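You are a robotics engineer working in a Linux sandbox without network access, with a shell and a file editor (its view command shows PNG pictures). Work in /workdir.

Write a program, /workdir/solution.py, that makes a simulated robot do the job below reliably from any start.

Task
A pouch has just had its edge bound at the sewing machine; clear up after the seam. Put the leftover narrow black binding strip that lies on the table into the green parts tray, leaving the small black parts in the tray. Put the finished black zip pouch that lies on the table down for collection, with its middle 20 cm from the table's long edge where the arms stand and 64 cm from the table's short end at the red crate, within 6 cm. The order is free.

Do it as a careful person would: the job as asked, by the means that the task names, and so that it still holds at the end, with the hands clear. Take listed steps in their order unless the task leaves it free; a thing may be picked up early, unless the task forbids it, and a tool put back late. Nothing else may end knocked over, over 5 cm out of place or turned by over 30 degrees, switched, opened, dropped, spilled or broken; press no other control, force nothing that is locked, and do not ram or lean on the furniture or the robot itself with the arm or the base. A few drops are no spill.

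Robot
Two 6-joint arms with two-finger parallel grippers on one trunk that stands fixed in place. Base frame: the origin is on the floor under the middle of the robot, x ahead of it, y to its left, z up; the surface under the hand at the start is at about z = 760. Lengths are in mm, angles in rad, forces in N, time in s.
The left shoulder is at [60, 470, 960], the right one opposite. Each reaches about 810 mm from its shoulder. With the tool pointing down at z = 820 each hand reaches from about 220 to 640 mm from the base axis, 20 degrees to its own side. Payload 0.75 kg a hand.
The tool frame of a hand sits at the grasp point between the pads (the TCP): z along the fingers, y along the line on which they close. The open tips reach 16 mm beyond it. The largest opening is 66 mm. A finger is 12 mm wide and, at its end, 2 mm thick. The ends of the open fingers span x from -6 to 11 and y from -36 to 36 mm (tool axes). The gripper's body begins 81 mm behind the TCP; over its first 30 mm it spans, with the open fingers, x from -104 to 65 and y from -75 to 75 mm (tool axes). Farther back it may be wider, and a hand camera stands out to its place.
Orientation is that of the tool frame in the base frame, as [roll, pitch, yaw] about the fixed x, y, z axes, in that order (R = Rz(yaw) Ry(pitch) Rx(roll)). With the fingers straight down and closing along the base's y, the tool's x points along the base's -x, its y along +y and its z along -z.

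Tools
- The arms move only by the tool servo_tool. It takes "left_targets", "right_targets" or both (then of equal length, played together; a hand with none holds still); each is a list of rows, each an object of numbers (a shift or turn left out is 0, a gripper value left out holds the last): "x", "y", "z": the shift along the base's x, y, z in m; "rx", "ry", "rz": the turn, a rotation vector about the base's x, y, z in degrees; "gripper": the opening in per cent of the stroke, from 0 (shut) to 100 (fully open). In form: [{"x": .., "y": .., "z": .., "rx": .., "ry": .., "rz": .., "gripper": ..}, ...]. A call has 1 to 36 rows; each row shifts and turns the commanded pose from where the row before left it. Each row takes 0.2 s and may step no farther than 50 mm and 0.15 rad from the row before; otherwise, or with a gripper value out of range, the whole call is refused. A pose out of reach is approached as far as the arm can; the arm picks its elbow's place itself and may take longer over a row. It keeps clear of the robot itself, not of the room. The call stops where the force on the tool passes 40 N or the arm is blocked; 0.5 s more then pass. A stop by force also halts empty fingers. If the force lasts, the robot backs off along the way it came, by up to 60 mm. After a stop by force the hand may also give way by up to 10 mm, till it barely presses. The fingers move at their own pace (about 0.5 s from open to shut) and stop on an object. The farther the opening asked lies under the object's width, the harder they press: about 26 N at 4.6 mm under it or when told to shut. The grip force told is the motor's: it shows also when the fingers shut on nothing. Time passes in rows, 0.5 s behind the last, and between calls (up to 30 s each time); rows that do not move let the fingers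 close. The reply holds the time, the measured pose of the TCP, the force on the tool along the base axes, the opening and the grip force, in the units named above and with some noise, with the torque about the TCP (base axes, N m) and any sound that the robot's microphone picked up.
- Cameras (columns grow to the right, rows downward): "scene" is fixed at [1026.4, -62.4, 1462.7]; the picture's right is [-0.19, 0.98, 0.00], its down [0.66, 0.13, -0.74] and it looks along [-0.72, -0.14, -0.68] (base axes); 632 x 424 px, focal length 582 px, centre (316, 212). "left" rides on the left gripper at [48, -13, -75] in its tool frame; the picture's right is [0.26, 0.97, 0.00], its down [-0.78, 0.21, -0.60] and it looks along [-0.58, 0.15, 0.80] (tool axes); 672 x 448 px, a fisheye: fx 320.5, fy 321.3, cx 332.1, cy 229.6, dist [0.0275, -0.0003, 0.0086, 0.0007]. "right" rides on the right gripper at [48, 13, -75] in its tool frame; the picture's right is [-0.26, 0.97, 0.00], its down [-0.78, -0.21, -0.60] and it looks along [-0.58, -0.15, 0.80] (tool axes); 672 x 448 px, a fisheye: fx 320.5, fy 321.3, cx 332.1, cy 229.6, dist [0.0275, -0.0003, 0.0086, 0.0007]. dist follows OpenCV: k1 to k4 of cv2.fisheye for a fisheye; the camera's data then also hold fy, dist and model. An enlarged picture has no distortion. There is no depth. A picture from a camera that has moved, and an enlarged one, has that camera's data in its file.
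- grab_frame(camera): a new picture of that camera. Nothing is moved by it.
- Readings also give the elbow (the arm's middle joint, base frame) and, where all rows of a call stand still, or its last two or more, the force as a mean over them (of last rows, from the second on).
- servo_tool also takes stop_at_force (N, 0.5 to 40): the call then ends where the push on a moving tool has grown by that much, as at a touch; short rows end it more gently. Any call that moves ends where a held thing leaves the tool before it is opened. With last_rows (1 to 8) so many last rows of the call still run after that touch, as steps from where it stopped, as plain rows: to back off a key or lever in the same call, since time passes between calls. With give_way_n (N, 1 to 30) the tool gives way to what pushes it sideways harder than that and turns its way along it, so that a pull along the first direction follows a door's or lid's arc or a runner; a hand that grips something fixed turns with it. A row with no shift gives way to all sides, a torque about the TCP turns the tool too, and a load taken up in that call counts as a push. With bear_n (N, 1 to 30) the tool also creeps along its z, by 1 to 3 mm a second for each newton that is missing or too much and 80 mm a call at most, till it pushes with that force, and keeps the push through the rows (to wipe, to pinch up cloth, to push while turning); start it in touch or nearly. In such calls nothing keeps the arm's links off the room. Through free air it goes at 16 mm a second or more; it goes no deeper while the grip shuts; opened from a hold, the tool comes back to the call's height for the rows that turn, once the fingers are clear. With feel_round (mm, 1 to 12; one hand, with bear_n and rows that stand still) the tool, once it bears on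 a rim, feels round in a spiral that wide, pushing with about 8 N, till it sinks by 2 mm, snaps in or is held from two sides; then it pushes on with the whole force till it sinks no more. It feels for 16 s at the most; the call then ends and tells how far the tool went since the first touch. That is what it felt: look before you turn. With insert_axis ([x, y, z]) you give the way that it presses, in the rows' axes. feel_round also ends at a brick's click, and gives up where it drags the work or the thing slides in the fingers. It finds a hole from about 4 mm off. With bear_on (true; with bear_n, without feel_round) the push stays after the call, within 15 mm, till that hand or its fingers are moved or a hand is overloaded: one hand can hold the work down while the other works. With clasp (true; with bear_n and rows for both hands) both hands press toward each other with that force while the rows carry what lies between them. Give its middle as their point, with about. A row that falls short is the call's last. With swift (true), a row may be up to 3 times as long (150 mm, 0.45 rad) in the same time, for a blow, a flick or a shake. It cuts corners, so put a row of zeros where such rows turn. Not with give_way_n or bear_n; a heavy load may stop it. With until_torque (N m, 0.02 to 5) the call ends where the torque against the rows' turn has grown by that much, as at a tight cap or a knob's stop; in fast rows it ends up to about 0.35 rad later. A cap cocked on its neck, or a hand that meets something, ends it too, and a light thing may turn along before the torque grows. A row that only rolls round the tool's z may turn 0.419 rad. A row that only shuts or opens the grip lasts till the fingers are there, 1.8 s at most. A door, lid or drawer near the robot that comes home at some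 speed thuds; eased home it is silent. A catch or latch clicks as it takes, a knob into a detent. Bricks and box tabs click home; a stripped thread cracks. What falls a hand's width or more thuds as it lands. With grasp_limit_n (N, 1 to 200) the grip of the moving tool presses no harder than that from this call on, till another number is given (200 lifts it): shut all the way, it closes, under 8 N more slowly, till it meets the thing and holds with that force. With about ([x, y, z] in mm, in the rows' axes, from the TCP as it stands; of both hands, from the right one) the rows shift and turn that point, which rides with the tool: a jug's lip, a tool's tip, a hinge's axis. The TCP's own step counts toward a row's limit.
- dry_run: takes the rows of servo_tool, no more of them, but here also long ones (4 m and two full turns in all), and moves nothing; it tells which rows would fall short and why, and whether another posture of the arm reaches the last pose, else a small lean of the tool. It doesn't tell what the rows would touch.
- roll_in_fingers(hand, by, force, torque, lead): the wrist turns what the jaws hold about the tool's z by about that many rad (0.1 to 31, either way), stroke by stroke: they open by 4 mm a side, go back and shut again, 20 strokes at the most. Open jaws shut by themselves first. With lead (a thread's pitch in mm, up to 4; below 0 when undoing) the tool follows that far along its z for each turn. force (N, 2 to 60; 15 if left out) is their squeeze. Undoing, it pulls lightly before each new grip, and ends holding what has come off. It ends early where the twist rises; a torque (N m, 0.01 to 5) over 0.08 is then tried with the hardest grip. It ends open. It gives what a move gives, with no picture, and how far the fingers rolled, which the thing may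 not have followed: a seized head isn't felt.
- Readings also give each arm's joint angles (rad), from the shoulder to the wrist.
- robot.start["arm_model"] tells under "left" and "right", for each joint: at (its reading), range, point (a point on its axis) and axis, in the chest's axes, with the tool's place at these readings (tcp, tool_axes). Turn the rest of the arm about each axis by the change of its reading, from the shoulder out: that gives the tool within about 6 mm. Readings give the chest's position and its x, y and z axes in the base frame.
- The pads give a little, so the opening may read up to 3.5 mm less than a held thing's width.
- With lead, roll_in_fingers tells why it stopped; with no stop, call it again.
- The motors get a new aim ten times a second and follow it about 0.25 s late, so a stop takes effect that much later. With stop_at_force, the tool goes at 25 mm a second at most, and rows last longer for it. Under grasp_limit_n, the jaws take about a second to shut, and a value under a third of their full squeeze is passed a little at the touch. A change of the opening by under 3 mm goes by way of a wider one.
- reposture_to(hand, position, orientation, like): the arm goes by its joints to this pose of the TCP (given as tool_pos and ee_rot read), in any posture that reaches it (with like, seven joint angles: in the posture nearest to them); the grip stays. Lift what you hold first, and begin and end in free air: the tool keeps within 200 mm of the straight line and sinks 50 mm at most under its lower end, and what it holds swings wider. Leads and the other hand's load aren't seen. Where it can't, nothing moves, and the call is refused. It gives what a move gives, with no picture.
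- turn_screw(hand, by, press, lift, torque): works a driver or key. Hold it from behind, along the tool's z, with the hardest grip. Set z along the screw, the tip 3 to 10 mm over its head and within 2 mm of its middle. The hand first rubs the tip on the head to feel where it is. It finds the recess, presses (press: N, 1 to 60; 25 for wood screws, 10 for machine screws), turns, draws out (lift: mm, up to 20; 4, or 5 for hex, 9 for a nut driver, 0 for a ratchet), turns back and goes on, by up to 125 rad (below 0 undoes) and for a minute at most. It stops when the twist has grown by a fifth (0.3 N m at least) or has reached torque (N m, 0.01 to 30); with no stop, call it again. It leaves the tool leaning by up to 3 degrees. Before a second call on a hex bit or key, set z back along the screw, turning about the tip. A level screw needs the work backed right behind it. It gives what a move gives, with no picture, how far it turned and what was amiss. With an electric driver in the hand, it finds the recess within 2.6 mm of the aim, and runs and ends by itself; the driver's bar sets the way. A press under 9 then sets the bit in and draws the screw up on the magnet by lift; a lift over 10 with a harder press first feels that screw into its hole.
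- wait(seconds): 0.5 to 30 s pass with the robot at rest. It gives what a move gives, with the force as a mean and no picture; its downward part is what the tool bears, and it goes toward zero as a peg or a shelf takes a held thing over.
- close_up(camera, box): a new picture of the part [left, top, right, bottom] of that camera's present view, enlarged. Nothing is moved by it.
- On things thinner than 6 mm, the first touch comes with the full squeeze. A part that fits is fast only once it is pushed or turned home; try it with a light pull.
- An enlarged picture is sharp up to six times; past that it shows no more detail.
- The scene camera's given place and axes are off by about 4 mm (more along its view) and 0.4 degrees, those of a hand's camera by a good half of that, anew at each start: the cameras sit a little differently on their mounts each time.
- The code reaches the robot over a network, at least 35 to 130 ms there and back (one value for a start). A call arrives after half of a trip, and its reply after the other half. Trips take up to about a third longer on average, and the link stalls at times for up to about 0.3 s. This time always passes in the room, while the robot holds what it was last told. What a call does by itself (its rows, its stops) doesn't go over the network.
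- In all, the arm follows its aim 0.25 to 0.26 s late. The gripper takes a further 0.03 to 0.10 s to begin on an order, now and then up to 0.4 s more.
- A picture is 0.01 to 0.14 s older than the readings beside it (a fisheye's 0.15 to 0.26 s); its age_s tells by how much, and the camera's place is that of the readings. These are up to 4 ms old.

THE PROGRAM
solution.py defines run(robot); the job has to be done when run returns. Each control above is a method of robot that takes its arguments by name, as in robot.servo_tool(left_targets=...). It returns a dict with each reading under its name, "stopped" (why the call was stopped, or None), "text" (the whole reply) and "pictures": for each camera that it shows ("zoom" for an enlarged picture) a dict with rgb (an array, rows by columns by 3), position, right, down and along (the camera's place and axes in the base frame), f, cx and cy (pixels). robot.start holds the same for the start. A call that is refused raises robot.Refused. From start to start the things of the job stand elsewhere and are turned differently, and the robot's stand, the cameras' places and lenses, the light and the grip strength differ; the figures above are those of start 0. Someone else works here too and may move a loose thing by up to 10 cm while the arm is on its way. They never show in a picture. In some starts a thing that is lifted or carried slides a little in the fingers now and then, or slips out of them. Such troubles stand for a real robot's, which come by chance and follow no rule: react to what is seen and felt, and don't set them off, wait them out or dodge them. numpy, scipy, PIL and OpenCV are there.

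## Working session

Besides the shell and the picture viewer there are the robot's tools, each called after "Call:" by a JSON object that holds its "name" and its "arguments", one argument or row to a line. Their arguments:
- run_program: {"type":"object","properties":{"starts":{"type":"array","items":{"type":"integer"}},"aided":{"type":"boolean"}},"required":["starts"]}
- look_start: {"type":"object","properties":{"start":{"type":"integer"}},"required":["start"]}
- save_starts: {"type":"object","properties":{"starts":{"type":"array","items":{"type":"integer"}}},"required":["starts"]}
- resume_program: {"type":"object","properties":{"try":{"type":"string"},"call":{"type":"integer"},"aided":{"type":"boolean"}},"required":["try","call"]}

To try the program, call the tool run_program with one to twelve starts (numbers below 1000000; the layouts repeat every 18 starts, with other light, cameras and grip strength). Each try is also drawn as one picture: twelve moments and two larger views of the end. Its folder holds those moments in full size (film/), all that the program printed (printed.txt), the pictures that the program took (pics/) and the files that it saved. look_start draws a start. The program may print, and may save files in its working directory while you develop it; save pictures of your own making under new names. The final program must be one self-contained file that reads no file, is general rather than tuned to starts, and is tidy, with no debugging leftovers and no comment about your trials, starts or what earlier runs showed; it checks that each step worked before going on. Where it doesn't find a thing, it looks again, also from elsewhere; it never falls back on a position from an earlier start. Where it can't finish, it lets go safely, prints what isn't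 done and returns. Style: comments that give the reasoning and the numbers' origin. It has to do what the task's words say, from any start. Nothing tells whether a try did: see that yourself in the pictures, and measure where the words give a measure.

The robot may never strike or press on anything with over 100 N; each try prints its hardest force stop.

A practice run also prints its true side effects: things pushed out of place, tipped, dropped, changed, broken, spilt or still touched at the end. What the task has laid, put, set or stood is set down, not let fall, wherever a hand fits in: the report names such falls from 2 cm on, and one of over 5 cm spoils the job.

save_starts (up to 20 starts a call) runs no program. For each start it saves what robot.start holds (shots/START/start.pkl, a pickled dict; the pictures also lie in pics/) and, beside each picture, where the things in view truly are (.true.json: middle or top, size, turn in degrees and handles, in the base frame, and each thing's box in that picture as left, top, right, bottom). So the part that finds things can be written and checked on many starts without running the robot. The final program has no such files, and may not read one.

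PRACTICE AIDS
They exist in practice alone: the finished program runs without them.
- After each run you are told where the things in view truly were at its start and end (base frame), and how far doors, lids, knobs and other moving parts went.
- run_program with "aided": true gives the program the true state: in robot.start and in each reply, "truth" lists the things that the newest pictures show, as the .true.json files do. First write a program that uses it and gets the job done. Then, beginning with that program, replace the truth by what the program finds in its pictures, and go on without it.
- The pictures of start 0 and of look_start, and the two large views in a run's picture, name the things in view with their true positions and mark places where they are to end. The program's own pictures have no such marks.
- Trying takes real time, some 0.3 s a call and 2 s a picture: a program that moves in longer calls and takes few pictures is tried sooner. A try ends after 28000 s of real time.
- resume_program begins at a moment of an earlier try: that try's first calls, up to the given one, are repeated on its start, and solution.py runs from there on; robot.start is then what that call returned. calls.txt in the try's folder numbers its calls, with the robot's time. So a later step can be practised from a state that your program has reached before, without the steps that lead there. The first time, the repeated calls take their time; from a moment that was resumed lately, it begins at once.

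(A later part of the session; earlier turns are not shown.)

Call:
{"name": "run_program", "arguments": {
  "starts": [216,217,218,219,220,221]
}}

```text
start 216: the program ran to its end; ended at 128 s after 82 calls; force stops 1, the hardest at 40 N; side effects: none; picture: runs/018_start216/film.png
truly, at the start (base frame, mm): binding strip at the needle middle [498.0, -119.0, 761.0]; green parts tray middle [451.0, 47.0, 775.0], turned 8.0 degrees; pouch at the needle middle [570.0, -440.0, 766.0]; table back strip top [382.0, -130.0, 760.0], turned 90.0 degrees; black strap slider middle [418.0, 69.0, 766.0], turned 119.0 degrees; black strap slider middle [467.0, 76.0, 766.0], turned 156.0 degrees; black strap slider middle [425.0, 17.0, 766.0], turned 8.0 degrees; black strap slider middle [517.0, 82.0, 766.0], turned -167.0 degrees; black strap slider middle [474.0, 24.0, 766.0], turned 45.0 degrees; hand brush middle [428.0, 309.0, 799.0], turned 90.0 degrees; black strap slider middle [524.0, 31.0, 766.0], turned 82.0 degrees; red thread cone middle [610.0, 365.0, 890.0], turned 90.0 degrees; bobbin winder latch middle [819.0, 167.0, 1020.0], turned to -35.0 degrees (shut -35.0, open 10.0); black bobbin middle [768.0, 278.0, 768.0], turned 90.0 degrees
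truly, at the end (base frame, mm): binding strip at the needle middle [450.0, 64.0, 773.0]; green parts tray middle [451.0, 47.0, 775.0], turned 8.0 degrees; pouch at the needle middle [440.0, -183.0, 765.0]; table back strip top [382.0, -130.0, 760.0], turned 90.0 degrees; hand brush middle [428.0, 309.0, 799.0], turned 90.0 degrees; red thread cone middle [610.0, 365.0, 890.0], turned 90.0 degrees; black strap slider middle [418.0, 69.0, 766.0], turned 119.0 degrees
truly, parts that move: bobbin winder latch turns from -35 (shut) to 10 (open) degrees: -35 at the start, -35 to -35 on the way, -35 at the end; presser foot lifter turns from 0 (shut) to 85 (open) degrees: 84.5 at the start, 84.5 to 84.5 on the way, 84.5 at the end; foot pressure knob turns from -180 (shut) to 180 (open) degrees: 0 at the start, 0 to 0 on the way, 0 at the end; needle lamp switch turns from -40 (shut) to 40 (open) degrees: -40 at the start, -40 to -40 on the way, -40 at the end; presser foot slides from 0 (shut) to 14 (open) mm: 11.7 at the start, 11.7 to 11.7 on the way, 11.7 at the end; needle bar slides from -1 (shut) to 34 (open) mm: 0 at the start, 0 to 0 on the way, 0 at the end; walking foot slides from -10 (shut) to 10 (open) mm: 0 at the start, 0 to 0 on the way, 0 at the end; bobbin winder spindle turns from 0 (shut) to 360 (open) degrees: 0 at the start, 0 to 0 on the way, 0 at the end

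start 217: the program ran to its end; ended at 124 s after 80 calls; force stops 0; side effects: none; picture: runs/018_start217/film.png
truly, at the start (base frame, mm): binding strip at the needle middle [498.0, -69.0, 761.0]; green parts tray middle [397.0, 68.0, 775.0], turned -158.0 degrees; pouch at the needle middle [570.0, -390.0, 766.0]; table back strip top [382.0, -80.0, 760.0], turned 90.0 degrees; black strap slider middle [369.0, 84.0, 766.0], turned -120.0 degrees; black strap slider middle [322.0, 65.0, 766.0], turned -84.0 degrees; black strap slider middle [388.0, 36.0, 766.0], turned -10.0 degrees; black strap slider middle [342.0, 17.0, 766.0], turned 28.0 degrees; black strap slider middle [415.0, 104.0, 766.0], turned -157.0 degrees; black strap slider middle [435.0, 55.0, 766.0], turned -46.0 degrees; hand brush middle [434.0, 359.0, 799.0], turned 90.0 degrees; red thread cone middle [610.0, 415.0, 890.0], turned 90.0 degrees; presser foot lifter middle [765.0, -155.0, 902.0], turned to 84.5 degrees (shut 0.0, open 85.0)
truly, at the end (base frame, mm): binding strip at the needle middle [399.0, 66.0, 772.0]; green parts tray middle [397.0, 68.0, 775.0], turned -157.0 degrees; pouch at the needle middle [442.0, -136.0, 765.0]; table back strip top [382.0, -80.0, 760.0], turned 90.0 degrees; hand brush middle [434.0, 359.0, 799.0], turned 90.0 degrees; red thread cone middle [610.0, 415.0, 890.0], turned 90.0 degrees; black strap slider middle [415.0, 104.0, 766.0], turned -157.0 degrees; black strap slider middle [369.0, 84.0, 766.0], turned -120.0 degrees; black strap slider middle [322.0, 65.0, 766.0], turned -84.0 degrees; black strap slider middle [435.0, 55.0, 766.0], turned -47.0 degrees
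truly, parts that move: presser foot lifter turns from 0 (shut) to 85 (open) degrees: 84.5 at the start, 84.5 to 84.5 on the way, 84.5 at the end; needle lamp switch turns from -40 (shut) to 40 (open) degrees: -40 at the start, -40 to -40 on the way, -40 at the end; bobbin winder latch turns from -35 (shut) to 10 (open) degrees: -35 at the start, -35 to -35 on the way, -35 at the end; presser foot slides from 0 (shut) to 14 (open) mm: 11.7 at the start, 11.7 to 11.7 on the way, 11.7 at the end; needle bar slides from -1 (shut) to 34 (open) mm: 0 at the start, 0 to 0 on the way, 0 at the end; bobbin cover plate slides from 0 (shut) to 58 (open) mm: 0 at the start, 0 to 0 on the way, 0 at the end; foot pressure knob turns from -180 (shut) to 180 (open) degrees: 0 at the start, 0 to 0 on the way, 0 at the end

start 218: the program ran to its end; ended at 183 s after 103 calls; force stops 0; side effects: none; picture: runs/018_start218/film.png
truly, at the start (base frame, mm): binding strip at the needle middle [498.0, -19.0, 761.0]; green parts tray middle [515.0, 164.0, 775.0], turned 166.0 degrees; pouch at the needle middle [570.0, -340.0, 766.0]; table back strip top [382.0, -30.0, 760.0], turned 90.0 degrees; black strap slider middle [454.0, 207.0, 766.0], turned -120.0 degrees; black strap slider middle [502.0, 194.0, 766.0], turned -157.0 degrees; black strap slider middle [441.0, 156.0, 766.0], turned -9.0 degrees; black strap slider middle [489.0, 144.0, 766.0], turned -46.0 degrees; hand brush middle [518.0, 409.0, 799.0], turned 90.0 degrees; black strap slider middle [551.0, 182.0, 766.0], turned 166.0 degrees; black strap slider middle [538.0, 131.0, 766.0], turned -83.0 degrees; red thread cone middle [610.0, 465.0, 890.0], turned 90.0 degrees; presser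 foot lifter middle [765.0, -105.0, 902.0], turned to 84.5 degrees (shut 0.0, open 85.0); bobbin winder latch middle [819.0, 267.0, 1020.0], turned to -35.0 degrees (shut -35.0, open 10.0); bobbin winder spindle middle [824.0, 235.0, 1014.0], turned to 0.0 degrees (shut 0.0, open 360.0); handwheel middle [845.0, 318.0, 962.0], turned to 0.0 degrees (shut 0.0, open 360.0)
truly, at the end (base frame, mm): binding strip at the needle middle [517.0, 173.0, 770.0]; green parts tray middle [515.0, 164.0, 775.0], turned 166.0 degrees; pouch at the needle middle [450.0, -83.0, 765.0]; table back strip top [382.0, -30.0, 760.0], turned 90.0 degrees; hand brush middle [518.0, 409.0, 799.0], turned 90.0 degrees; red thread cone middle [610.0, 465.0, 890.0], turned 90.0 degrees; black strap slider middle [454.0, 207.0, 766.0], turned -120.0 degrees; black strap slider middle [502.0, 194.0, 766.0], turned -157.0 degrees; black strap slider middle [441.0, 156.0, 766.0], turned -9.0 degrees; black strap slider middle [489.0, 144.0, 766.0], turned -46.0 degrees; black strap slider middle [551.0, 182.0, 766.0], turned 166.0 degrees; black strap slider middle [538.0, 131.0, 766.0], turned -83.0 degrees
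truly, parts that move: presser foot lifter turns from 0 (shut) to 85 (open) degrees: 84.5 at the start, 84.5 to 84.5 on the way, 84.5 at the end; bobbin winder latch turns from -35 (shut) to 10 (open) degrees: -35 at the start, -35 to -35 on the way, -35 at the end; bobbin winder spindle turns from 0 (shut) to 360 (open) degrees: 0 at the start, 0 to 0 on the way, 0 at the end; handwheel turns from 0 (shut) to 360 (open) degrees: 0 at the start, 0 to 0 on the way, 0 at the end; presser foot slides from 0 (shut) to 14 (open) mm: 11.7 at the start, 11.7 to 11.7 on the way, 11.7 at the end; foot pressure knob turns from -180 (shut) to 180 (open) degrees: 0 at the start, 0 to 0 on the way, 0 at the end; bobbin cover plate slides from 0 (shut) to 58 (open) mm: 0 at the start, 0 to 0 on the way, 0 at the end; needle bar slides from -1 (shut) to 34 (open) mm: 0 at the start, 0 to 0 on the way, 0 at the end

start 219: the program ran to its end; ended at 132 s after 76 calls; force stops 0; side effects: none; picture: runs/018_start219/film.png
truly, at the start (base frame, mm): binding strip at the needle middle [548.0, -119.0, 761.0]; green parts tray middle [393.0, 13.0, 775.0], turned -20.0 degrees; pouch at the needle middle [620.0, -440.0, 766.0]; table back strip top [432.0, -130.0, 760.0], turned 90.0 degrees; black strap slider middle [374.0, 48.0, 766.0], turned 91.0 degrees; black strap slider middle [356.0, -1.0, 766.0], turned -20.0 degrees; black strap slider middle [421.0, 31.0, 766.0], turned 128.0 degrees; black strap slider middle [403.0, -18.0, 766.0], turned 17.0 degrees; black strap slider middle [468.0, 14.0, 766.0], turned 165.0 degrees; black strap slider middle [450.0, -35.0, 766.0], turned 54.0 degrees; hand brush middle [432.0, 270.0, 799.0], turned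 90.0 degrees; red thread cone middle [660.0, 365.0, 890.0], turned 90.0 degrees
truly, at the end (base frame, mm): binding strip at the needle middle [393.0, 12.0, 771.0]; green parts tray middle [393.0, 13.0, 775.0], turned -20.0 degrees; pouch at the needle middle [486.0, -189.0, 765.0]; table back strip top [432.0, -130.0, 760.0], turned 90.0 degrees; hand brush middle [432.0, 270.0, 799.0], turned 90.0 degrees; red thread cone middle [660.0, 365.0, 890.0], turned 90.0 degrees; black strap slider middle [374.0, 48.0, 766.0], turned 91.0 degrees
truly, parts that move: presser foot lifter turns from 0 (shut) to 85 (open) degrees: 84.5 at the start, 84.5 to 84.5 on the way, 84.5 at the end; foot pressure knob turns from -180 (shut) to 180 (open) degrees: 0 at the start, 0 to 0 on the way, 0 at the end; bobbin cover plate slides from 0 (shut) to 58 (open) mm: 0 at the start, 0 to 0 on the way, 0 at the end; bobbin winder latch turns from -35 (shut) to 10 (open) degrees: -35 at the start, -35 to -35 on the way, -35 at the end; presser foot slides from 0 (shut) to 14 (open) mm: 11.7 at the start, 11.7 to 11.7 on the way, 11.7 at the end; needle bar slides from -1 (shut) to 34 (open) mm: 0 at the start, 0 to 0 on the way, 0 at the end

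start 220: the program ran to its end; ended at 187 s after 112 calls; force stops 0; side effects: none; picture: runs/018_start220/film.png
truly, at the start (base frame, mm): binding strip at the needle middle [498.0, -19.0, 761.0]; green parts tray middle [497.0, 141.0, 775.0], turned -97.0 degrees; pouch at the needle middle [570.0, -340.0, 766.0]; table back strip top [382.0, -30.0, 760.0], turned 90.0 degrees; hand brush middle [382.0, 348.0, 799.0], turned 90.0 degrees; black strap slider middle [475.0, 174.0, 766.0], turned -97.0 degrees; black strap slider middle [469.0, 124.0, 766.0], turned -60.0 degrees; black strap slider middle [526.0, 168.0, 766.0], turned 14.0 degrees; black strap slider middle [463.0, 75.0, 766.0], turned -23.0 degrees; black strap slider middle [520.0, 118.0, 766.0], turned 51.0 degrees; black strap slider middle [515.0, 69.0, 766.0], turned 88.0 degrees; red thread cone middle [610.0, 465.0, 890.0], turned 90.0 degrees; presser foot lifter middle [765.0, -105.0, 902.0], turned to 84.5 degrees (shut 0.0, open 85.0)
truly, at the end (base frame, mm): binding strip at the needle middle [482.0, 143.0, 770.0]; green parts tray middle [497.0, 141.0, 775.0], turned -97.0 degrees; pouch at the needle middle [441.0, -88.0, 765.0]; table back strip top [382.0, -30.0, 760.0], turned 90.0 degrees; hand brush middle [382.0, 348.0, 799.0], turned 90.0 degrees; red thread cone middle [610.0, 465.0, 890.0], turned 90.0 degrees; black strap slider middle [474.0, 174.0, 766.0], turned -97.0 degrees; black strap slider middle [526.0, 168.0, 766.0], turned 14.0 degrees; black strap slider middle [469.0, 124.0, 766.0], turned -60.0 degrees
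truly, parts that move: presser foot lifter turns from 0 (shut) to 85 (open) degrees: 84.5 at the start, 84.5 to 84.5 on the way, 84.5 at the end; presser foot slides from 0 (shut) to 14 (open) mm: 11.7 at the start, 11.7 to 11.7 on the way, 11.7 at the end; walking foot slides from -10 (shut) to 10 (open) mm: 0 at the start, 0 to 0 on the way, 0 at the end; foot pressure knob turns from -180 (shut) to 180 (open) degrees: 0 at the start, 0 to 0 on the way, 0 at the end; bobbin cover plate slides from 0 (shut) to 58 (open) mm: 0 at the start, 0 to 0 on the way, 0 at the end; needle bar slides from -1 (shut) to 34 (open) mm: 0 at the start, 0 to 0 on the way, 0 at the end; bobbin winder spindle turns from 0 (shut) to 360 (open) degrees: 0 at the start, 0 to 0 on the way, 0 at the end; bobbin winder latch turns from -35 (shut) to 10 (open) degrees: -35 at the start, -35 to -35 on the way, -35 at the end

start 221: the program ran to its end; ended at 126 s after 79 calls; force stops 0; side effects: none; picture: runs/018_start221/film.png
truly, at the start (base frame, mm): binding strip at the needle middle [548.0, -119.0, 761.0]; green parts tray middle [475.0, 11.0, 775.0], turned -16.0 degrees; pouch at the needle middle [620.0, -440.0, 766.0]; table back strip top [432.0, -130.0, 760.0], turned 90.0 degrees; black strap slider middle [439.0, -6.0, 766.0], turned -15.0 degrees; black strap slider middle [453.0, 44.0, 766.0], turned 96.0 degrees; black strap slider middle [487.0, -19.0, 766.0], turned 22.0 degrees; black strap slider middle [501.0, 31.0, 766.0], turned 132.0 degrees; black strap slider middle [536.0, -33.0, 766.0], turned 58.0 degrees; black strap slider middle [549.0, 17.0, 766.0], turned 170.0 degrees; hand brush middle [354.0, 309.0, 799.0], turned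 90.0 degrees; presser foot lifter middle [815.0, -205.0, 902.0], turned to 84.5 degrees (shut 0.0, open 85.0)
truly, at the end (base frame, mm): binding strip at the needle middle [476.0, 16.0, 773.0]; green parts tray middle [475.0, 11.0, 775.0], turned -15.0 degrees; pouch at the needle middle [489.0, -186.0, 765.0]; table back strip top [432.0, -130.0, 760.0], turned 90.0 degrees; hand brush middle [354.0, 309.0, 799.0], turned 90.0 degrees; red thread cone middle [660.0, 365.0, 890.0], turned 90.0 degrees
truly, parts that move: presser foot lifter turns from 0 (shut) to 85 (open) degrees: 84.5 at the start, 84.5 to 84.5 on the way, 84.5 at the end; foot pressure knob turns from -180 (shut) to 180 (open) degrees: 0 at the start, 0 to 0 on the way, 0 at the end; needle lamp switch turns from -40 (shut) to 40 (open) degrees: -40 at the start, -40 to -40 on the way, -40 at the end; bobbin cover plate slides from 0 (shut) to 58 (open) mm: 0 at the start, 0 to 0 on the way, 0 at the end; presser foot slides from 0 (shut) to 14 (open) mm: 11.7 at the start, 11.7 to 11.7 on the way, 11.7 at the end; needle bar slides from -1 (shut) to 34 (open) mm: 0 at the start, 0 to 0 on the way, 0 at the end; bobbin winder spindle turns from 0 (shut) to 360 (open) degrees: 0 at the start, 0 to 0 on the way, 0 at the end; bobbin winder latch turns from -35 (shut) to 10 (open) degrees: -35 at the start, -35 to -35 on the way, -35 at the end
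```

Call:
{"name": "run_program", "arguments": {
  "starts": [222,223,224,225,226,227,228,229,230,231,232,233]
}}

```text
start 222: the program ran to its end; ended at 178 s after 111 calls; force stops 0; side effects: none; picture: runs/019_start222/film.png
truly, at the start (base frame, mm): binding strip at the needle middle [498.0, -19.0, 761.0]; green parts tray middle [474.0, 137.0, 775.0], turned -119.0 degrees; pouch at the needle middle [570.0, -340.0, 766.0]; table back strip top [382.0, -30.0, 760.0], turned 90.0 degrees; black strap slider middle [463.0, 63.0, 766.0], turned 66.0 degrees; black strap slider middle [417.0, 89.0, 766.0], turned -45.0 degrees; black strap slider middle [442.0, 132.0, 766.0], turned -82.0 degrees; black strap slider middle [466.0, 176.0, 766.0], turned -119.0 degrees; black strap slider middle [487.0, 107.0, 766.0], turned 29.0 degrees; black strap slider middle [511.0, 151.0, 766.0], turned -8.0 degrees; presser foot lifter middle [765.0, -105.0, 902.0], turned to 84.5 degrees (shut 0.0, open 85.0); hand brush middle [452.0, 410.0, 799.0], turned 90.0 degrees; foot pressure knob middle [828.0, -88.0, 1048.0], turned to 0.0 degrees (shut -180.0, open 180.0)
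truly, at the end (base frame, mm): binding strip at the needle middle [468.0, 138.0, 774.0]; green parts tray middle [474.0, 137.0, 775.0], turned -119.0 degrees; pouch at the needle middle [443.0, -88.0, 765.0]; table back strip top [382.0, -30.0, 760.0], turned 90.0 degrees; hand brush middle [452.0, 410.0, 799.0], turned 90.0 degrees; red thread cone middle [610.0, 465.0, 890.0], turned 90.0 degrees; black strap slider middle [466.0, 176.0, 766.0], turned -119.0 degrees; black strap slider middle [442.0, 132.0, 766.0], turned -82.0 degrees; black strap slider middle [511.0, 151.0, 766.0], turned -8.0 degrees; black strap slider middle [417.0, 89.0, 766.0], turned -45.0 degrees; black strap slider middle [487.0, 107.0, 766.0], turned 29.0 degrees
truly, parts that move: presser foot lifter turns from 0 (shut) to 85 (open) degrees: 84.5 at the start, 84.5 to 84.5 on the way, 84.5 at the end; foot pressure knob turns from -180 (shut) to 180 (open) degrees: 0 at the start, 0 to 0 on the way, 0 at the end; presser foot slides from 0 (shut) to 14 (open) mm: 11.7 at the start, 11.7 to 11.7 on the way, 11.7 at the end; needle lamp switch turns from -40 (shut) to 40 (open) degrees: -40 at the start, -40 to -40 on the way, -40 at the end; bobbin cover plate slides from 0 (shut) to 58 (open) mm: 0 at the start, 0 to 0 on the way, 0 at the end; needle bar slides from -1 (shut) to 34 (open) mm: 0 at the start, 0 to 0 on the way, 0 at the end; handwheel turns from 0 (shut) to 360 (open) degrees: 0 at the start, 0 to 0 on the way, 0 at the end; walking foot slides from -10 (shut) to 10 (open) mm: 0 at the start, 0 to 0 on the way, 0 at the end

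start 223: the program ran to its end; ended at 165 s after 108 calls; force stops 0; side effects: none; picture: runs/019_start223/film.png
truly, at the start (base frame, mm): binding strip at the needle middle [548.0, -69.0, 761.0]; green parts tray middle [502.0, 83.0, 775.0], turned -128.0 degrees; pouch at the needle middle [620.0, -390.0, 766.0]; table back strip top [432.0, -80.0, 760.0], turned 90.0 degrees; black strap slider middle [469.0, 83.0, 766.0], turned -91.0 degrees; black strap slider middle [500.0, 123.0, 766.0], turned -128.0 degrees; black strap slider middle [439.0, 44.0, 766.0], turned -54.0 degrees; black strap slider middle [510.0, 51.0, 766.0], turned 20.0 degrees; black strap slider middle [541.0, 91.0, 766.0], turned -17.0 degrees; black strap slider middle [480.0, 12.0, 766.0], turned 57.0 degrees; hand brush middle [552.0, 360.0, 799.0], turned 90.0 degrees; red thread cone middle [660.0, 415.0, 890.0], turned 90.0 degrees
truly, at the end (base frame, mm): binding strip at the needle middle [497.0, 85.0, 772.0]; green parts tray middle [502.0, 83.0, 775.0], turned -128.0 degrees; pouch at the needle middle [489.0, -139.0, 765.0]; table back strip top [432.0, -80.0, 760.0], turned 90.0 degrees; hand brush middle [552.0, 360.0, 799.0], turned 90.0 degrees; red thread cone middle [660.0, 415.0, 890.0], turned 90.0 degrees; black strap slider middle [500.0, 123.0, 766.0], turned -128.0 degrees
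truly, parts that move: presser foot lifter turns from 0 (shut) to 85 (open) degrees: 84.5 at the start, 84.5 to 84.5 on the way, 84.5 at the end; presser foot slides from 0 (shut) to 14 (open) mm: 11.7 at the start, 11.7 to 11.7 on the way, 11.7 at the end; foot pressure knob turns from -180 (shut) to 180 (open) degrees: 0 at the start, 0 to 0 on the way, 0 at the end; bobbin cover plate slides from 0 (shut) to 58 (open) mm: 0 at the start, 0 to 0 on the way, 0 at the end; needle bar slides from -1 (shut) to 34 (open) mm: 0 at the start, 0 to 0 on the way, 0 at the end; bobbin winder spindle turns from 0 (shut) to 360 (open) degrees: 0 at the start, 0 to 0 on the way, 0 at the end; bobbin winder latch turns from -35 (shut) to 10 (open) degrees: -35 at the start, -35 to -35 on the way, -35 at the end; handwheel turns from 0 (shut) to 360 (open) degrees: 0 at the start, 0 to 0 on the way, 0 at the end

start 224: the program ran to its end; ended at 112 s after 81 calls; force stops 0; side effects: none; picture: runs/019_start224/film.png
truly, at the start (base frame, mm): binding strip at the needle middle [548.0, -119.0, 761.0]; green parts tray middle [408.0, 27.0, 775.0], turned -147.0 degrees; pouch at the needle middle [620.0, -440.0, 766.0]; table back strip top [432.0, -130.0, 760.0], turned 90.0 degrees; black strap slider middle [377.0, 38.0, 766.0], turned -110.0 degrees; black strap slider middle [335.0, 11.0, 766.0], turned -73.0 degrees; black strap slider middle [419.0, 65.0, 766.0], turned -147.0 degrees; black strap slider middle [405.0, -6.0, 766.0], turned 1.0 degrees; black strap slider middle [363.0, -33.0, 766.0], turned 38.0 degrees; black strap slider middle [447.0, 21.0, 766.0], turned -36.0 degrees; hand brush middle [328.0, 309.0, 799.0], turned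 90.0 degrees; presser foot lifter middle [815.0, -205.0, 902.0], turned to 84.5 degrees (shut 0.0, open 85.0); red thread cone middle [660.0, 365.0, 890.0], turned 90.0 degrees
truly, at the end (base frame, mm): binding strip at the needle middle [397.0, 39.0, 771.0]; green parts tray middle [407.0, 27.0, 775.0], turned -147.0 degrees; pouch at the needle middle [493.0, -187.0, 766.0]; table back strip top [432.0, -130.0, 760.0], turned 90.0 degrees; hand brush middle [328.0, 309.0, 799.0], turned 90.0 degrees; red thread cone middle [660.0, 365.0, 890.0], turned 90.0 degrees; black strap slider middle [419.0, 65.0, 766.0], turned -147.0 degrees
truly, parts that move: presser foot lifter turns from 0 (shut) to 85 (open) degrees: 84.5 at the start, 84.5 to 84.5 on the way, 84.5 at the end; presser foot slides from 0 (shut) to 14 (open) mm: 11.7 at the start, 11.7 to 11.7 on the way, 11.7 at the end; needle lamp switch turns from -40 (shut) to 40 (open) degrees: -40 at the start, -40 to -40 on the way, -40 at the end; bobbin cover plate slides from 0 (shut) to 58 (open) mm: 0 at the start, 0 to 0 on the way, 0 at the end; bobbin winder spindle turns from 0 (shut) to 360 (open) degrees: 0 at the start, 0 to 0 on the way, 0 at the end; needle bar slides from -1 (shut) to 34 (open) mm: 0 at the start, 0 to 0 on the way, 0 at the end; foot pressure knob turns from -180 (shut) to 180 (open) degrees: 0 at the start, 0 to 0 on the way, 0 at the end

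start 225: the program ran to its end; ended at 160 s after 111 calls; force stops 0; side effects: none; picture: runs/019_start225/film.png
truly, at the start (base frame, mm): binding strip at the needle middle [498.0, -119.0, 761.0]; green parts tray middle [412.0, 116.0, 775.0], turned 11.0 degrees; pouch at the needle middle [570.0, -440.0, 766.0]; table back strip top [382.0, -130.0, 760.0], turned 90.0 degrees; black strap slider middle [378.0, 136.0, 766.0], turned 122.0 degrees; black strap slider middle [388.0, 85.0, 766.0], turned 11.0 degrees; black strap slider middle [427.0, 145.0, 766.0], turned 159.0 degrees; black strap slider middle [437.0, 94.0, 766.0], turned 48.0 degrees; black strap slider middle [476.0, 155.0, 766.0], turned -164.0 degrees; black strap slider middle [486.0, 104.0, 766.0], turned 85.0 degrees; red thread cone middle [610.0, 365.0, 890.0], turned 90.0 degrees; hand brush middle [382.0, 424.0, 799.0], turned 90.0 degrees
truly, at the end (base frame, mm): binding strip at the needle middle [412.0, 117.0, 770.0]; green parts tray middle [412.0, 116.0, 775.0], turned 11.0 degrees; pouch at the needle middle [443.0, -187.0, 765.0]; table back strip top [382.0, -130.0, 760.0], turned 90.0 degrees; hand brush middle [382.0, 424.0, 799.0], turned 90.0 degrees; red thread cone middle [610.0, 365.0, 890.0], turned 90.0 degrees; black strap slider middle [378.0, 136.0, 766.0], turned 122.0 degrees; black strap slider middle [427.0, 145.0, 766.0], turned 159.0 degrees; black strap slider middle [476.0, 155.0, 766.0], turned -164.0 degrees; black strap slider middle [388.0, 85.0, 766.0], turned 11.0 degrees; black strap slider middle [437.0, 94.0, 766.0], turned 48.0 degrees; black strap slider middle [486.0, 104.0, 766.0], turned 85.0 degrees
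truly, parts that move: bobbin winder latch turns from -35 (shut) to 10 (open) degrees: -35 at the start, -35 to -35 on the way, -35 at the end; bobbin winder spindle turns from 0 (shut) to 360 (open) degrees: 0 at the start, 0 to 0 on the way, 0 at the end; presser foot lifter turns from 0 (shut) to 85 (open) degrees: 84.5 at the start, 84.5 to 84.5 on the way, 84.5 at the end; foot pressure knob turns from -180 (shut) to 180 (open) degrees: 0 at the start, 0 to 0 on the way, 0 at the end; presser foot slides from 0 (shut) to 14 (open) mm: 11.7 at the start, 11.7 to 11.7 on the way, 11.7 at the end; needle lamp switch turns from -40 (shut) to 40 (open) degrees: -40 at the start, -40 to -40 on the way, -40 at the end; bobbin cover plate slides from 0 (shut) to 58 (open) mm: 0 at the start, 0 to 0 on the way, 0 at the end; needle bar slides from -1 (shut) to 34 (open) mm: 0 at the start, 0 to 0 on the way, 0 at the end

start 226: the program ran to its end; ended at 122 s after 80 calls; force stops 0; side effects: none; picture: runs/019_start226/film.png
truly, at the start (base frame, mm): binding strip at the needle middle [498.0, -119.0, 761.0]; green parts tray middle [432.0, 68.0, 775.0], turned -106.0 degrees; pouch at the needle middle [570.0, -440.0, 766.0]; table back strip top [382.0, -130.0, 760.0], turned 90.0 degrees; black strap slider middle [401.0, 56.0, 766.0], turned -69.0 degrees; black strap slider middle [388.0, 8.0, 766.0], turned -32.0 degrees; black strap slider middle [415.0, 104.0, 766.0], turned -106.0 degrees; black strap slider middle [451.0, 42.0, 766.0], turned 42.0 degrees; black strap slider middle [437.0, -6.0, 766.0], turned 79.0 degrees; black strap slider middle [465.0, 90.0, 766.0], turned 5.0 degrees; hand brush middle [305.0, 309.0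, 799.0], turned 90.0 degrees; red thread cone middle [610.0, 365.0, 890.0], turned 90.0 degrees
truly, at the end (base frame, mm): binding strip at the needle middle [433.0, 67.0, 769.0]; green parts tray middle [432.0, 68.0, 775.0], turned -106.0 degrees; pouch at the needle middle [443.0, -192.0, 766.0]; table back strip top [382.0, -130.0, 760.0], turned 90.0 degrees; hand brush middle [305.0, 309.0, 799.0], turned 90.0 degrees; red thread cone middle [610.0, 365.0, 890.0], turned 90.0 degrees; black strap slider middle [415.0, 104.0, 766.0], turned -107.0 degrees; black strap slider middle [465.0, 90.0, 766.0], turned 5.0 degrees; black strap slider middle [401.0, 56.0, 766.0], turned -70.0 degrees
truly, parts that move: bobbin winder latch turns from -35 (shut) to 10 (open) degrees: -35 at the start, -35 to -35 on the way, -35 at the end; bobbin winder spindle turns from 0 (shut) to 360 (open) degrees: 0 at the start, 0 to 0 on the way, 0 at the end; presser foot lifter turns from 0 (shut) to 85 (open) degrees: 84.5 at the start, 84.5 to 84.5 on the way, 84.5 at the end; foot pressure knob turns from -180 (shut) to 180 (open) degrees: 0 at the start, 0 to 0 on the way, 0 at the end; presser foot slides from 0 (shut) to 14 (open) mm: 11.7 at the start, 11.7 to 11.7 on the way, 11.7 at the end; needle lamp switch turns from -40 (shut) to 40 (open) degrees: -40 at the start, -40 to -40 on the way, -40 at the end; needle bar slides from -1 (shut) to 34 (open) mm: 0 at the start, 0 to 0 on the way, 0 at the end; bobbin cover plate slides from 0 (shut) to 58 (open) mm: 0 at the start, 0 to 0 on the way, 0 at the end

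start 227: the program ran to its end; ended at 162 s after 112 calls; force stops 0; side effects: none; picture: runs/019_start227/film.png
truly, at the start (base frame, mm): binding strip at the needle middle [498.0, -19.0, 761.0]; green parts tray middle [429.0, 117.0, 775.0], turned -4.0 degrees; pouch at the needle middle [570.0, -340.0, 766.0]; table back strip top [382.0, -30.0, 760.0], turned 90.0 degrees; black strap slider middle [397.0, 93.0, 766.0], turned -4.0 degrees; black strap slider middle [401.0, 145.0, 766.0], turned 107.0 degrees; black strap slider middle [447.0, 90.0, 766.0], turned 33.0 degrees; black strap slider middle [451.0, 142.0, 766.0], turned 144.0 degrees; black strap slider middle [497.0, 86.0, 766.0], turned 70.0 degrees; black strap slider middle [501.0, 138.0, 766.0], turned -179.0 degrees
truly, at the end (base frame, mm): binding strip at the needle middle [430.0, 128.0, 773.0]; green parts tray middle [429.0, 117.0, 775.0], turned -4.0 degrees; pouch at the needle middle [437.0, -85.0, 766.0]; table back strip top [382.0, -30.0, 760.0], turned 90.0 degrees; hand brush middle [382.0, 517.0, 799.0], turned 90.0 degrees; red thread cone middle [610.0, 465.0, 890.0], turned 90.0 degrees; black strap slider middle [401.0, 145.0, 766.0], turned 107.0 degrees; black strap slider middle [451.0, 142.0, 766.0], turned 144.0 degrees; black strap slider middle [501.0, 138.0, 766.0], turned -179.0 degrees; black strap slider middle [397.0, 93.0, 766.0], turned -4.0 degrees; black strap slider middle [447.0, 90.0, 766.0], turned 33.0 degrees; black strap slider middle [497.0, 86.0, 766.0], turned 70.0 degrees
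truly, parts that move: presser foot lifter turns from 0 (shut) to 85 (open) degrees: 84.5 at the start, 84.5 to 84.5 on the way, 84.5 at the end; presser foot slides from 0 (shut) to 14 (open) mm: 11.7 at the start, 11.7 to 11.7 on the way, 11.7 at the end; foot pressure knob turns from -180 (shut) to 180 (open) degrees: 0 at the start, 0 to 0 on the way, 0 at the end; needle lamp switch turns from -40 (shut) to 40 (open) degrees: -40 at the start, -40 to -40 on the way, -40 at the end; bobbin cover plate slides from 0 (shut) to 58 (open) mm: 0 at the start, 0 to 0 on the way, 0 at the end; bobbin winder spindle turns from 0 (shut) to 360 (open) degrees: 0 at the start, 0 to 0 on the way, 0 at the end; bobbin winder latch turns from -35 (shut) to 10 (open) degrees: -35 at the start, -35 to -35 on the way, -35 at the end

start 228: the program ran to its end; ended at 177 s after 117 calls; force stops 0; side effects: none; picture: runs/019_start228/film.png
truly, at the start (base frame, mm): binding strip at the needle middle [498.0, -119.0, 761.0]; green parts tray middle [507.0, 40.0, 775.0], turned 10.0 degrees; pouch at the needle middle [570.0, -440.0, 766.0]; table back strip top [382.0, -130.0, 760.0], turned 90.0 degrees; black strap slider middle [473.0, 60.0, 766.0], turned 121.0 degrees; black strap slider middle [482.0, 9.0, 766.0], turned 10.0 degrees; black strap slider middle [522.0, 69.0, 766.0], turned 158.0 degrees; black strap slider middle [531.0, 18.0, 766.0], turned 47.0 degrees; black strap slider middle [571.0, 78.0, 766.0], turned -165.0 degrees; black strap slider middle [581.0, 27.0, 766.0], turned 84.0 degrees; hand brush middle [507.0, 309.0, 799.0], turned 90.0 degrees; red thread cone middle [610.0, 365.0, 890.0], turned 90.0 degrees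; presser foot lifter middle [765.0, -205.0, 902.0], turned to 84.5 degrees (shut 0.0, open 85.0)
truly, at the end (base frame, mm): binding strip at the needle middle [506.0, 38.0, 772.0]; green parts tray middle [507.0, 40.0, 775.0], turned 10.0 degrees; pouch at the needle middle [440.0, -188.0, 765.0]; table back strip top [382.0, -130.0, 760.0], turned 90.0 degrees; hand brush middle [507.0, 309.0, 799.0], turned 90.0 degrees; red thread cone middle [610.0, 365.0, 890.0], turned 90.0 degrees
truly, parts that move: presser foot lifter turns from 0 (shut) to 85 (open) degrees: 84.5 at the start, 84.5 to 84.5 on the way, 84.5 at the end; bobbin winder latch turns from -35 (shut) to 10 (open) degrees: -35 at the start, -35 to -35 on the way, -35 at the end; bobbin winder spindle turns from 0 (shut) to 360 (open) degrees: 0 at the start, 0 to 0 on the way, 0 at the end; foot pressure knob turns from -180 (shut) to 180 (open) degrees: 0 at the start, 0 to 0 on the way, 0 at the end; presser foot slides from 0 (shut) to 14 (open) mm: 11.7 at the start, 11.7 to 11.7 on the way, 11.7 at the end; needle lamp switch turns from -40 (shut) to 40 (open) degrees: -40 at the start, -40 to -40 on the way, -40 at the end; walking foot slides from -10 (shut) to 10 (open) mm: 0 at the start, 0 to 0 on the way, 0 at the end; bobbin cover plate slides from 0 (shut) to 58 (open) mm: 0 at the start, 0 to 0 on the way, 0 at the end

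start 229: the program ran to its end; ended at 124 s after 79 calls; force stops 0; side effects: none; picture: runs/019_start229/film.png
truly, at the start (base frame, mm): binding strip at the needle middle [548.0, -119.0, 761.0]; green parts tray middle [381.0, 73.0, 775.0], turned -2.0 degrees; pouch at the needle middle [620.0, -440.0, 766.0]; table back strip top [432.0, -130.0, 760.0], turned 90.0 degrees; black strap slider middle [352.0, 100.0, 766.0], turned 109.0 degrees; black strap slider middle [350.0, 48.0, 766.0], turned -2.0 degrees; black strap slider middle [402.0, 98.0, 766.0], turned 146.0 degrees; black strap slider middle [400.0, 46.0, 766.0], turned 35.0 degrees; black strap slider middle [452.0, 97.0, 766.0], turned -177.0 degrees; black strap slider middle [450.0, 45.0, 766.0], turned 72.0 degrees; hand brush middle [432.0, 353.0, 799.0], turned 90.0 degrees; red thread cone middle [660.0, 365.0, 890.0], turned 90.0 degrees
truly, at the end (base frame, mm): binding strip at the needle middle [375.0, 69.0, 781.0]; green parts tray middle [381.0, 73.0, 775.0], turned -2.0 degrees; pouch at the needle middle [493.0, -187.0, 765.0]; table back strip top [432.0, -130.0, 760.0], turned 90.0 degrees; hand brush middle [432.0, 353.0, 799.0], turned 90.0 degrees; red thread cone middle [660.0, 365.0, 890.0], turned 90.0 degrees; black strap slider middle [352.0, 100.0, 766.0], turned 109.0 degrees; black strap slider middle [402.0, 98.0, 766.0], turned 146.0 degrees; black strap slider middle [452.0, 97.0, 766.0], turned -177.0 degrees; black strap slider middle [350.0, 48.0, 766.0], turned -2.0 degrees; black strap slider middle [400.0, 46.0, 766.0], turned 35.0 degrees
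truly, parts that move: presser foot lifter turns from 0 (shut) to 85 (open) degrees: 84.5 at the start, 84.5 to 84.5 on the way, 84.5 at the end; foot pressure knob turns from -180 (shut) to 180 (open) degrees: 0 at the start, 0 to 0 on the way, 0 at the end; presser foot slides from 0 (shut) to 14 (open) mm: 11.7 at the start, 11.7 to 11.7 on the way, 11.7 at the end; needle lamp switch turns from -40 (shut) to 40 (open) degrees: -40 at the start, -40 to -40 on the way, -40 at the end; needle bar slides from -1 (shut) to 34 (open) mm: 0 at the start, 0 to 0 on the way, 0 at the end; bobbin cover plate slides from 0 (shut) to 58 (open) mm: 0 at the start, 0 to 0 on the way, 0 at the end

start 230: the program ran to its end; ended at 164 s after 114 calls; force stops 0; side effects: none; picture: runs/019_start230/film.png
truly, at the start (base frame, mm): binding strip at the needle middle [498.0, -69.0, 761.0]; green parts tray middle [428.0, 86.0, 775.0], turned -12.0 degrees; pouch at the needle middle [570.0, -390.0, 766.0]; table back strip top [382.0, -80.0, 760.0], turned 90.0 degrees; black strap slider middle [393.0, 67.0, 766.0], turned -12.0 degrees; black strap slider middle [404.0, 118.0, 766.0], turned 99.0 degrees; black strap slider middle [442.0, 56.0, 766.0], turned 25.0 degrees; black strap slider middle [453.0, 107.0, 766.0], turned 136.0 degrees; black strap slider middle [491.0, 46.0, 766.0], turned 62.0 degrees; black strap slider middle [502.0, 97.0, 766.0], turned 173.0 degrees; hand brush middle [436.0, 359.0, 799.0], turned 90.0 degrees
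truly, at the end (base frame, mm): binding strip at the needle middle [427.0, 85.0, 772.0]; green parts tray middle [428.0, 86.0, 775.0], turned -12.0 degrees; pouch at the needle middle [446.0, -140.0, 765.0]; table back strip top [382.0, -80.0, 760.0], turned 90.0 degrees; hand brush middle [436.0, 359.0, 799.0], turned 90.0 degrees; red thread cone middle [610.0, 415.0, 890.0], turned 90.0 degrees; black strap slider middle [404.0, 118.0, 766.0], turned 99.0 degrees; black strap slider middle [453.0, 107.0, 766.0], turned 136.0 degrees; black strap slider middle [393.0, 67.0, 766.0], turned -12.0 degrees; black strap slider middle [502.0, 97.0, 766.0], turned 173.0 degrees; black strap slider middle [442.0, 56.0, 766.0], turned 25.0 degrees
truly, parts that move: presser foot lifter turns from 0 (shut) to 85 (open) degrees: 84.5 at the start, 84.5 to 84.5 on the way, 84.5 at the end; presser foot slides from 0 (shut) to 14 (open) mm: 11.7 at the start, 11.7 to 11.7 on the way, 11.7 at the end; foot pressure knob turns from -180 (shut) to 180 (open) degrees: 0 at the start, 0 to 0 on the way, 0 at the end; bobbin cover plate slides from 0 (shut) to 58 (open) mm: 0 at the start, 0 to 0 on the way, 0 at the end; needle bar slides from -1 (shut) to 34 (open) mm: 0 at the start, 0 to 0 on the way, 0 at the end; needle lamp switch turns from -40 (shut) to 40 (open) degrees: -40 at the start, -40 to -40 on the way, -40 at the end

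start 231: the program ran to its end; ended at 160 s after 102 calls; force stops 0; side effects: none; picture: runs/019_start231/film.png
truly, at the start (base frame, mm): binding strip at the needle middle [498.0, -69.0, 761.0]; green parts tray middle [464.0, 157.0, 775.0], turned 154.0 degrees; pouch at the needle middle [570.0, -390.0, 766.0]; table back strip top [382.0, -80.0, 760.0], turned 90.0 degrees; black strap slider middle [390.0, 164.0, 766.0], turned -21.0 degrees; black strap slider middle [435.0, 142.0, 766.0], turned -58.0 degrees; black strap slider middle [412.0, 211.0, 766.0], turned -132.0 degrees; black strap slider middle [457.0, 189.0, 766.0], turned -169.0 degrees; black strap slider middle [480.0, 120.0, 766.0], turned -95.0 degrees; black strap slider middle [502.0, 167.0, 766.0], turned 154.0 degrees; hand brush middle [288.0, 359.0, 799.0], turned 90.0 degrees
truly, at the end (base frame, mm): binding strip at the needle middle [465.0, 161.0, 771.0]; green parts tray middle [464.0, 157.0, 775.0], turned 154.0 degrees; pouch at the needle middle [448.0, -133.0, 766.0]; table back strip top [382.0, -80.0, 760.0], turned 90.0 degrees; hand brush middle [288.0, 359.0, 799.0], turned 90.0 degrees; red thread cone middle [610.0, 415.0, 890.0], turned 90.0 degrees; black strap slider middle [406.0, 216.0, 766.0], turned -136.0 degrees; black strap slider middle [390.0, 164.0, 766.0], turned -21.0 degrees; black strap slider middle [457.0, 189.0, 766.0], turned -169.0 degrees; black strap slider middle [435.0, 142.0, 766.0], turned -58.0 degrees; black strap slider middle [502.0, 167.0, 766.0], turned 154.0 degrees; black strap slider middle [480.0, 120.0, 766.0], turned -95.0 degrees
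truly, parts that move: presser foot lifter turns from 0 (shut) to 85 (open) degrees: 84.5 at the start, 84.5 to 84.5 on the way, 84.5 at the end; presser foot slides from 0 (shut) to 14 (open) mm: 11.7 at the start, 11.7 to 11.7 on the way, 11.7 at the end; foot pressure knob turns from -180 (shut) to 180 (open) degrees: 0 at the start, 0 to 0 on the way, 0 at the end; needle lamp switch turns from -40 (shut) to 40 (open) degrees: -40 at the start, -40 to -40 on the way, -40 at the end; bobbin cover plate slides from 0 (shut) to 58 (open) mm: 0 at the start, 0 to 0 on the way, 0 at the end; needle bar slides from -1 (shut) to 34 (open) mm: 0 at the start, 0 to 0 on the way, 0 at the end; bobbin winder spindle turns from 0 (shut) to 360 (open) degrees: 0 at the start, 0 to 0 on the way, 0 at the end; bobbin winder latch turns from -35 (shut) to 10 (open) degrees: -35 at the start, -35 to -35 on the way, -35 at the end

start 232: the program ran to its end; ended at 169 s after 108 calls; force stops 0; side effects: none; picture: runs/019_start232/film.png
truly, at the start (base frame, mm): binding strip at the needle middle [498.0, -19.0, 761.0]; green parts tray middle [519.0, 132.0, 775.0], turned -83.0 degrees; pouch at the needle middle [570.0, -340.0, 766.0]; table back strip top [382.0, -30.0, 760.0], turned 90.0 degrees; black strap slider middle [501.0, 60.0, 766.0], turned -9.0 degrees; black strap slider middle [490.0, 159.0, 766.0], turned -83.0 degrees; black strap slider middle [495.0, 109.0, 766.0], turned -46.0 degrees; black strap slider middle [553.0, 66.0, 766.0], turned 102.0 degrees; black strap slider middle [541.0, 165.0, 766.0], turned 28.0 degrees; black strap slider middle [547.0, 115.0, 766.0], turned 65.0 degrees; presser foot lifter middle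 [765.0, -105.0, 902.0], turned to 84.5 degrees (shut 0.0, open 85.0); foot pressure knob middle [828.0, -88.0, 1048.0], turned to 0.0 degrees (shut -180.0, open 180.0); hand brush middle [382.0, 512.0, 799.0], turned 90.0 degrees
truly, at the end (base frame, mm): binding strip at the needle middle [513.0, 131.0, 772.0]; green parts tray middle [519.0, 132.0, 775.0], turned -83.0 degrees; pouch at the needle middle [448.0, -91.0, 766.0]; table back strip top [382.0, -30.0, 760.0], turned 90.0 degrees; hand brush middle [382.0, 512.0, 799.0], turned 90.0 degrees; red thread cone middle [610.0, 465.0, 890.0], turned 90.0 degrees; black strap slider middle [490.0, 159.0, 766.0], turned -83.0 degrees; black strap slider middle [541.0, 165.0, 766.0], turned 28.0 degrees; black strap slider middle [495.0, 109.0, 766.0], turned -46.0 degrees
truly, parts that move: presser foot lifter turns from 0 (shut) to 85 (open) degrees: 84.5 at the start, 84.5 to 84.5 on the way, 84.5 at the end; foot pressure knob turns from -180 (shut) to 180 (open) degrees: 0 at the start, 0 to 0 on the way, 0 at the end; presser foot slides from 0 (shut) to 14 (open) mm: 11.7 at the start, 11.7 to 11.7 on the way, 11.7 at the end; bobbin cover plate slides from 0 (shut) to 58 (open) mm: 0 at the start, 0 to 0 on the way, 0 at the end; needle bar slides from -1 (shut) to 34 (open) mm: 0 at the start, 0 to 0 on the way, 0 at the end; needle lamp switch turns from -40 (shut) to 40 (open) degrees: -40 at the start, -40 to -40 on the way, -40 at the end; handwheel turns from 0 (shut) to 360 (open) degrees: 0 at the start, 0 to 0 on the way, 0 at the end; walking foot slides from -10 (shut) to 10 (open) mm: 0 at the start, 0 to 0 on the way, 0 at the end

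start 233: the program ran to its end; ended at 162 s after 107 calls; force stops 0; side effects: none; picture: runs/019_start233/film.png
truly, at the start (base frame, mm): binding strip at the needle middle [498.0, -19.0, 761.0]; green parts tray middle [457.0, 194.0, 775.0], turned -17.0 degrees; pouch at the needle middle [570.0, -340.0, 766.0]; table back strip top [382.0, -30.0, 760.0], turned 90.0 degrees; black strap slider middle [421.0, 178.0, 766.0], turned -17.0 degrees; black strap slider middle [436.0, 227.0, 766.0], turned 94.0 degrees; black strap slider middle [469.0, 163.0, 766.0], turned 20.0 degrees; black strap slider middle [484.0, 213.0, 766.0], turned 131.0 degrees; black strap slider middle [517.0, 149.0, 766.0], turned 57.0 degrees; black strap slider middle [532.0, 199.0, 766.0], turned 168.0 degrees; presser foot lifter middle [765.0, -105.0, 902.0], turned to 84.5 degrees (shut 0.0, open 85.0)
truly, at the end (base frame, mm): binding strip at the needle middle [458.0, 199.0, 772.0]; green parts tray middle [457.0, 194.0, 775.0], turned -17.0 degrees; pouch at the needle middle [444.0, -85.0, 765.0]; table back strip top [382.0, -30.0, 760.0], turned 90.0 degrees; hand brush middle [382.0, 508.0, 799.0], turned 90.0 degrees; red thread cone middle [610.0, 465.0, 890.0], turned 90.0 degrees; black strap slider middle [436.0, 227.0, 766.0], turned 94.0 degrees; black strap slider middle [484.0, 213.0, 766.0], turned 131.0 degrees; black strap slider middle [421.0, 178.0, 766.0], turned -17.0 degrees; black strap slider middle [469.0, 163.0, 766.0], turned 20.0 degrees; black strap slider middle [532.0, 199.0, 766.0], turned 168.0 degrees; black strap slider middle [517.0, 149.0, 766.0], turned 57.0 degrees
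truly, parts that move: presser foot lifter turns from 0 (shut) to 85 (open) degrees: 84.5 at the start, 84.5 to 84.5 on the way, 84.5 at the end; presser foot slides from 0 (shut) to 14 (open) mm: 11.7 at the start, 11.7 to 11.7 on the way, 11.7 at the end; foot pressure knob turns from -180 (shut) to 180 (open) degrees: 0 at the start, 0 to 0 on the way, 0 at the end; bobbin cover plate slides from 0 (shut) to 58 (open) mm: 0 at the start, 0 to 0 on the way, 0 at the end; needle lamp switch turns from -40 (shut) to 40 (open) degrees: -40 at the start, -40 to -40 on the way, -40 at the end; bobbin winder spindle turns from 0 (shut) to 360 (open) degrees: 0 at the start, 0 to 0 on the way, 0 at the end; bobbin winder latch turns from -35 (shut) to 10 (open) degrees: -35 at the start, -35 to -35 on the way, -35 at the end; handwheel turns from 0 (shut) to 360 (open) degrees: 0 at the start, 0 to 0 on the way, 0 at the end
```

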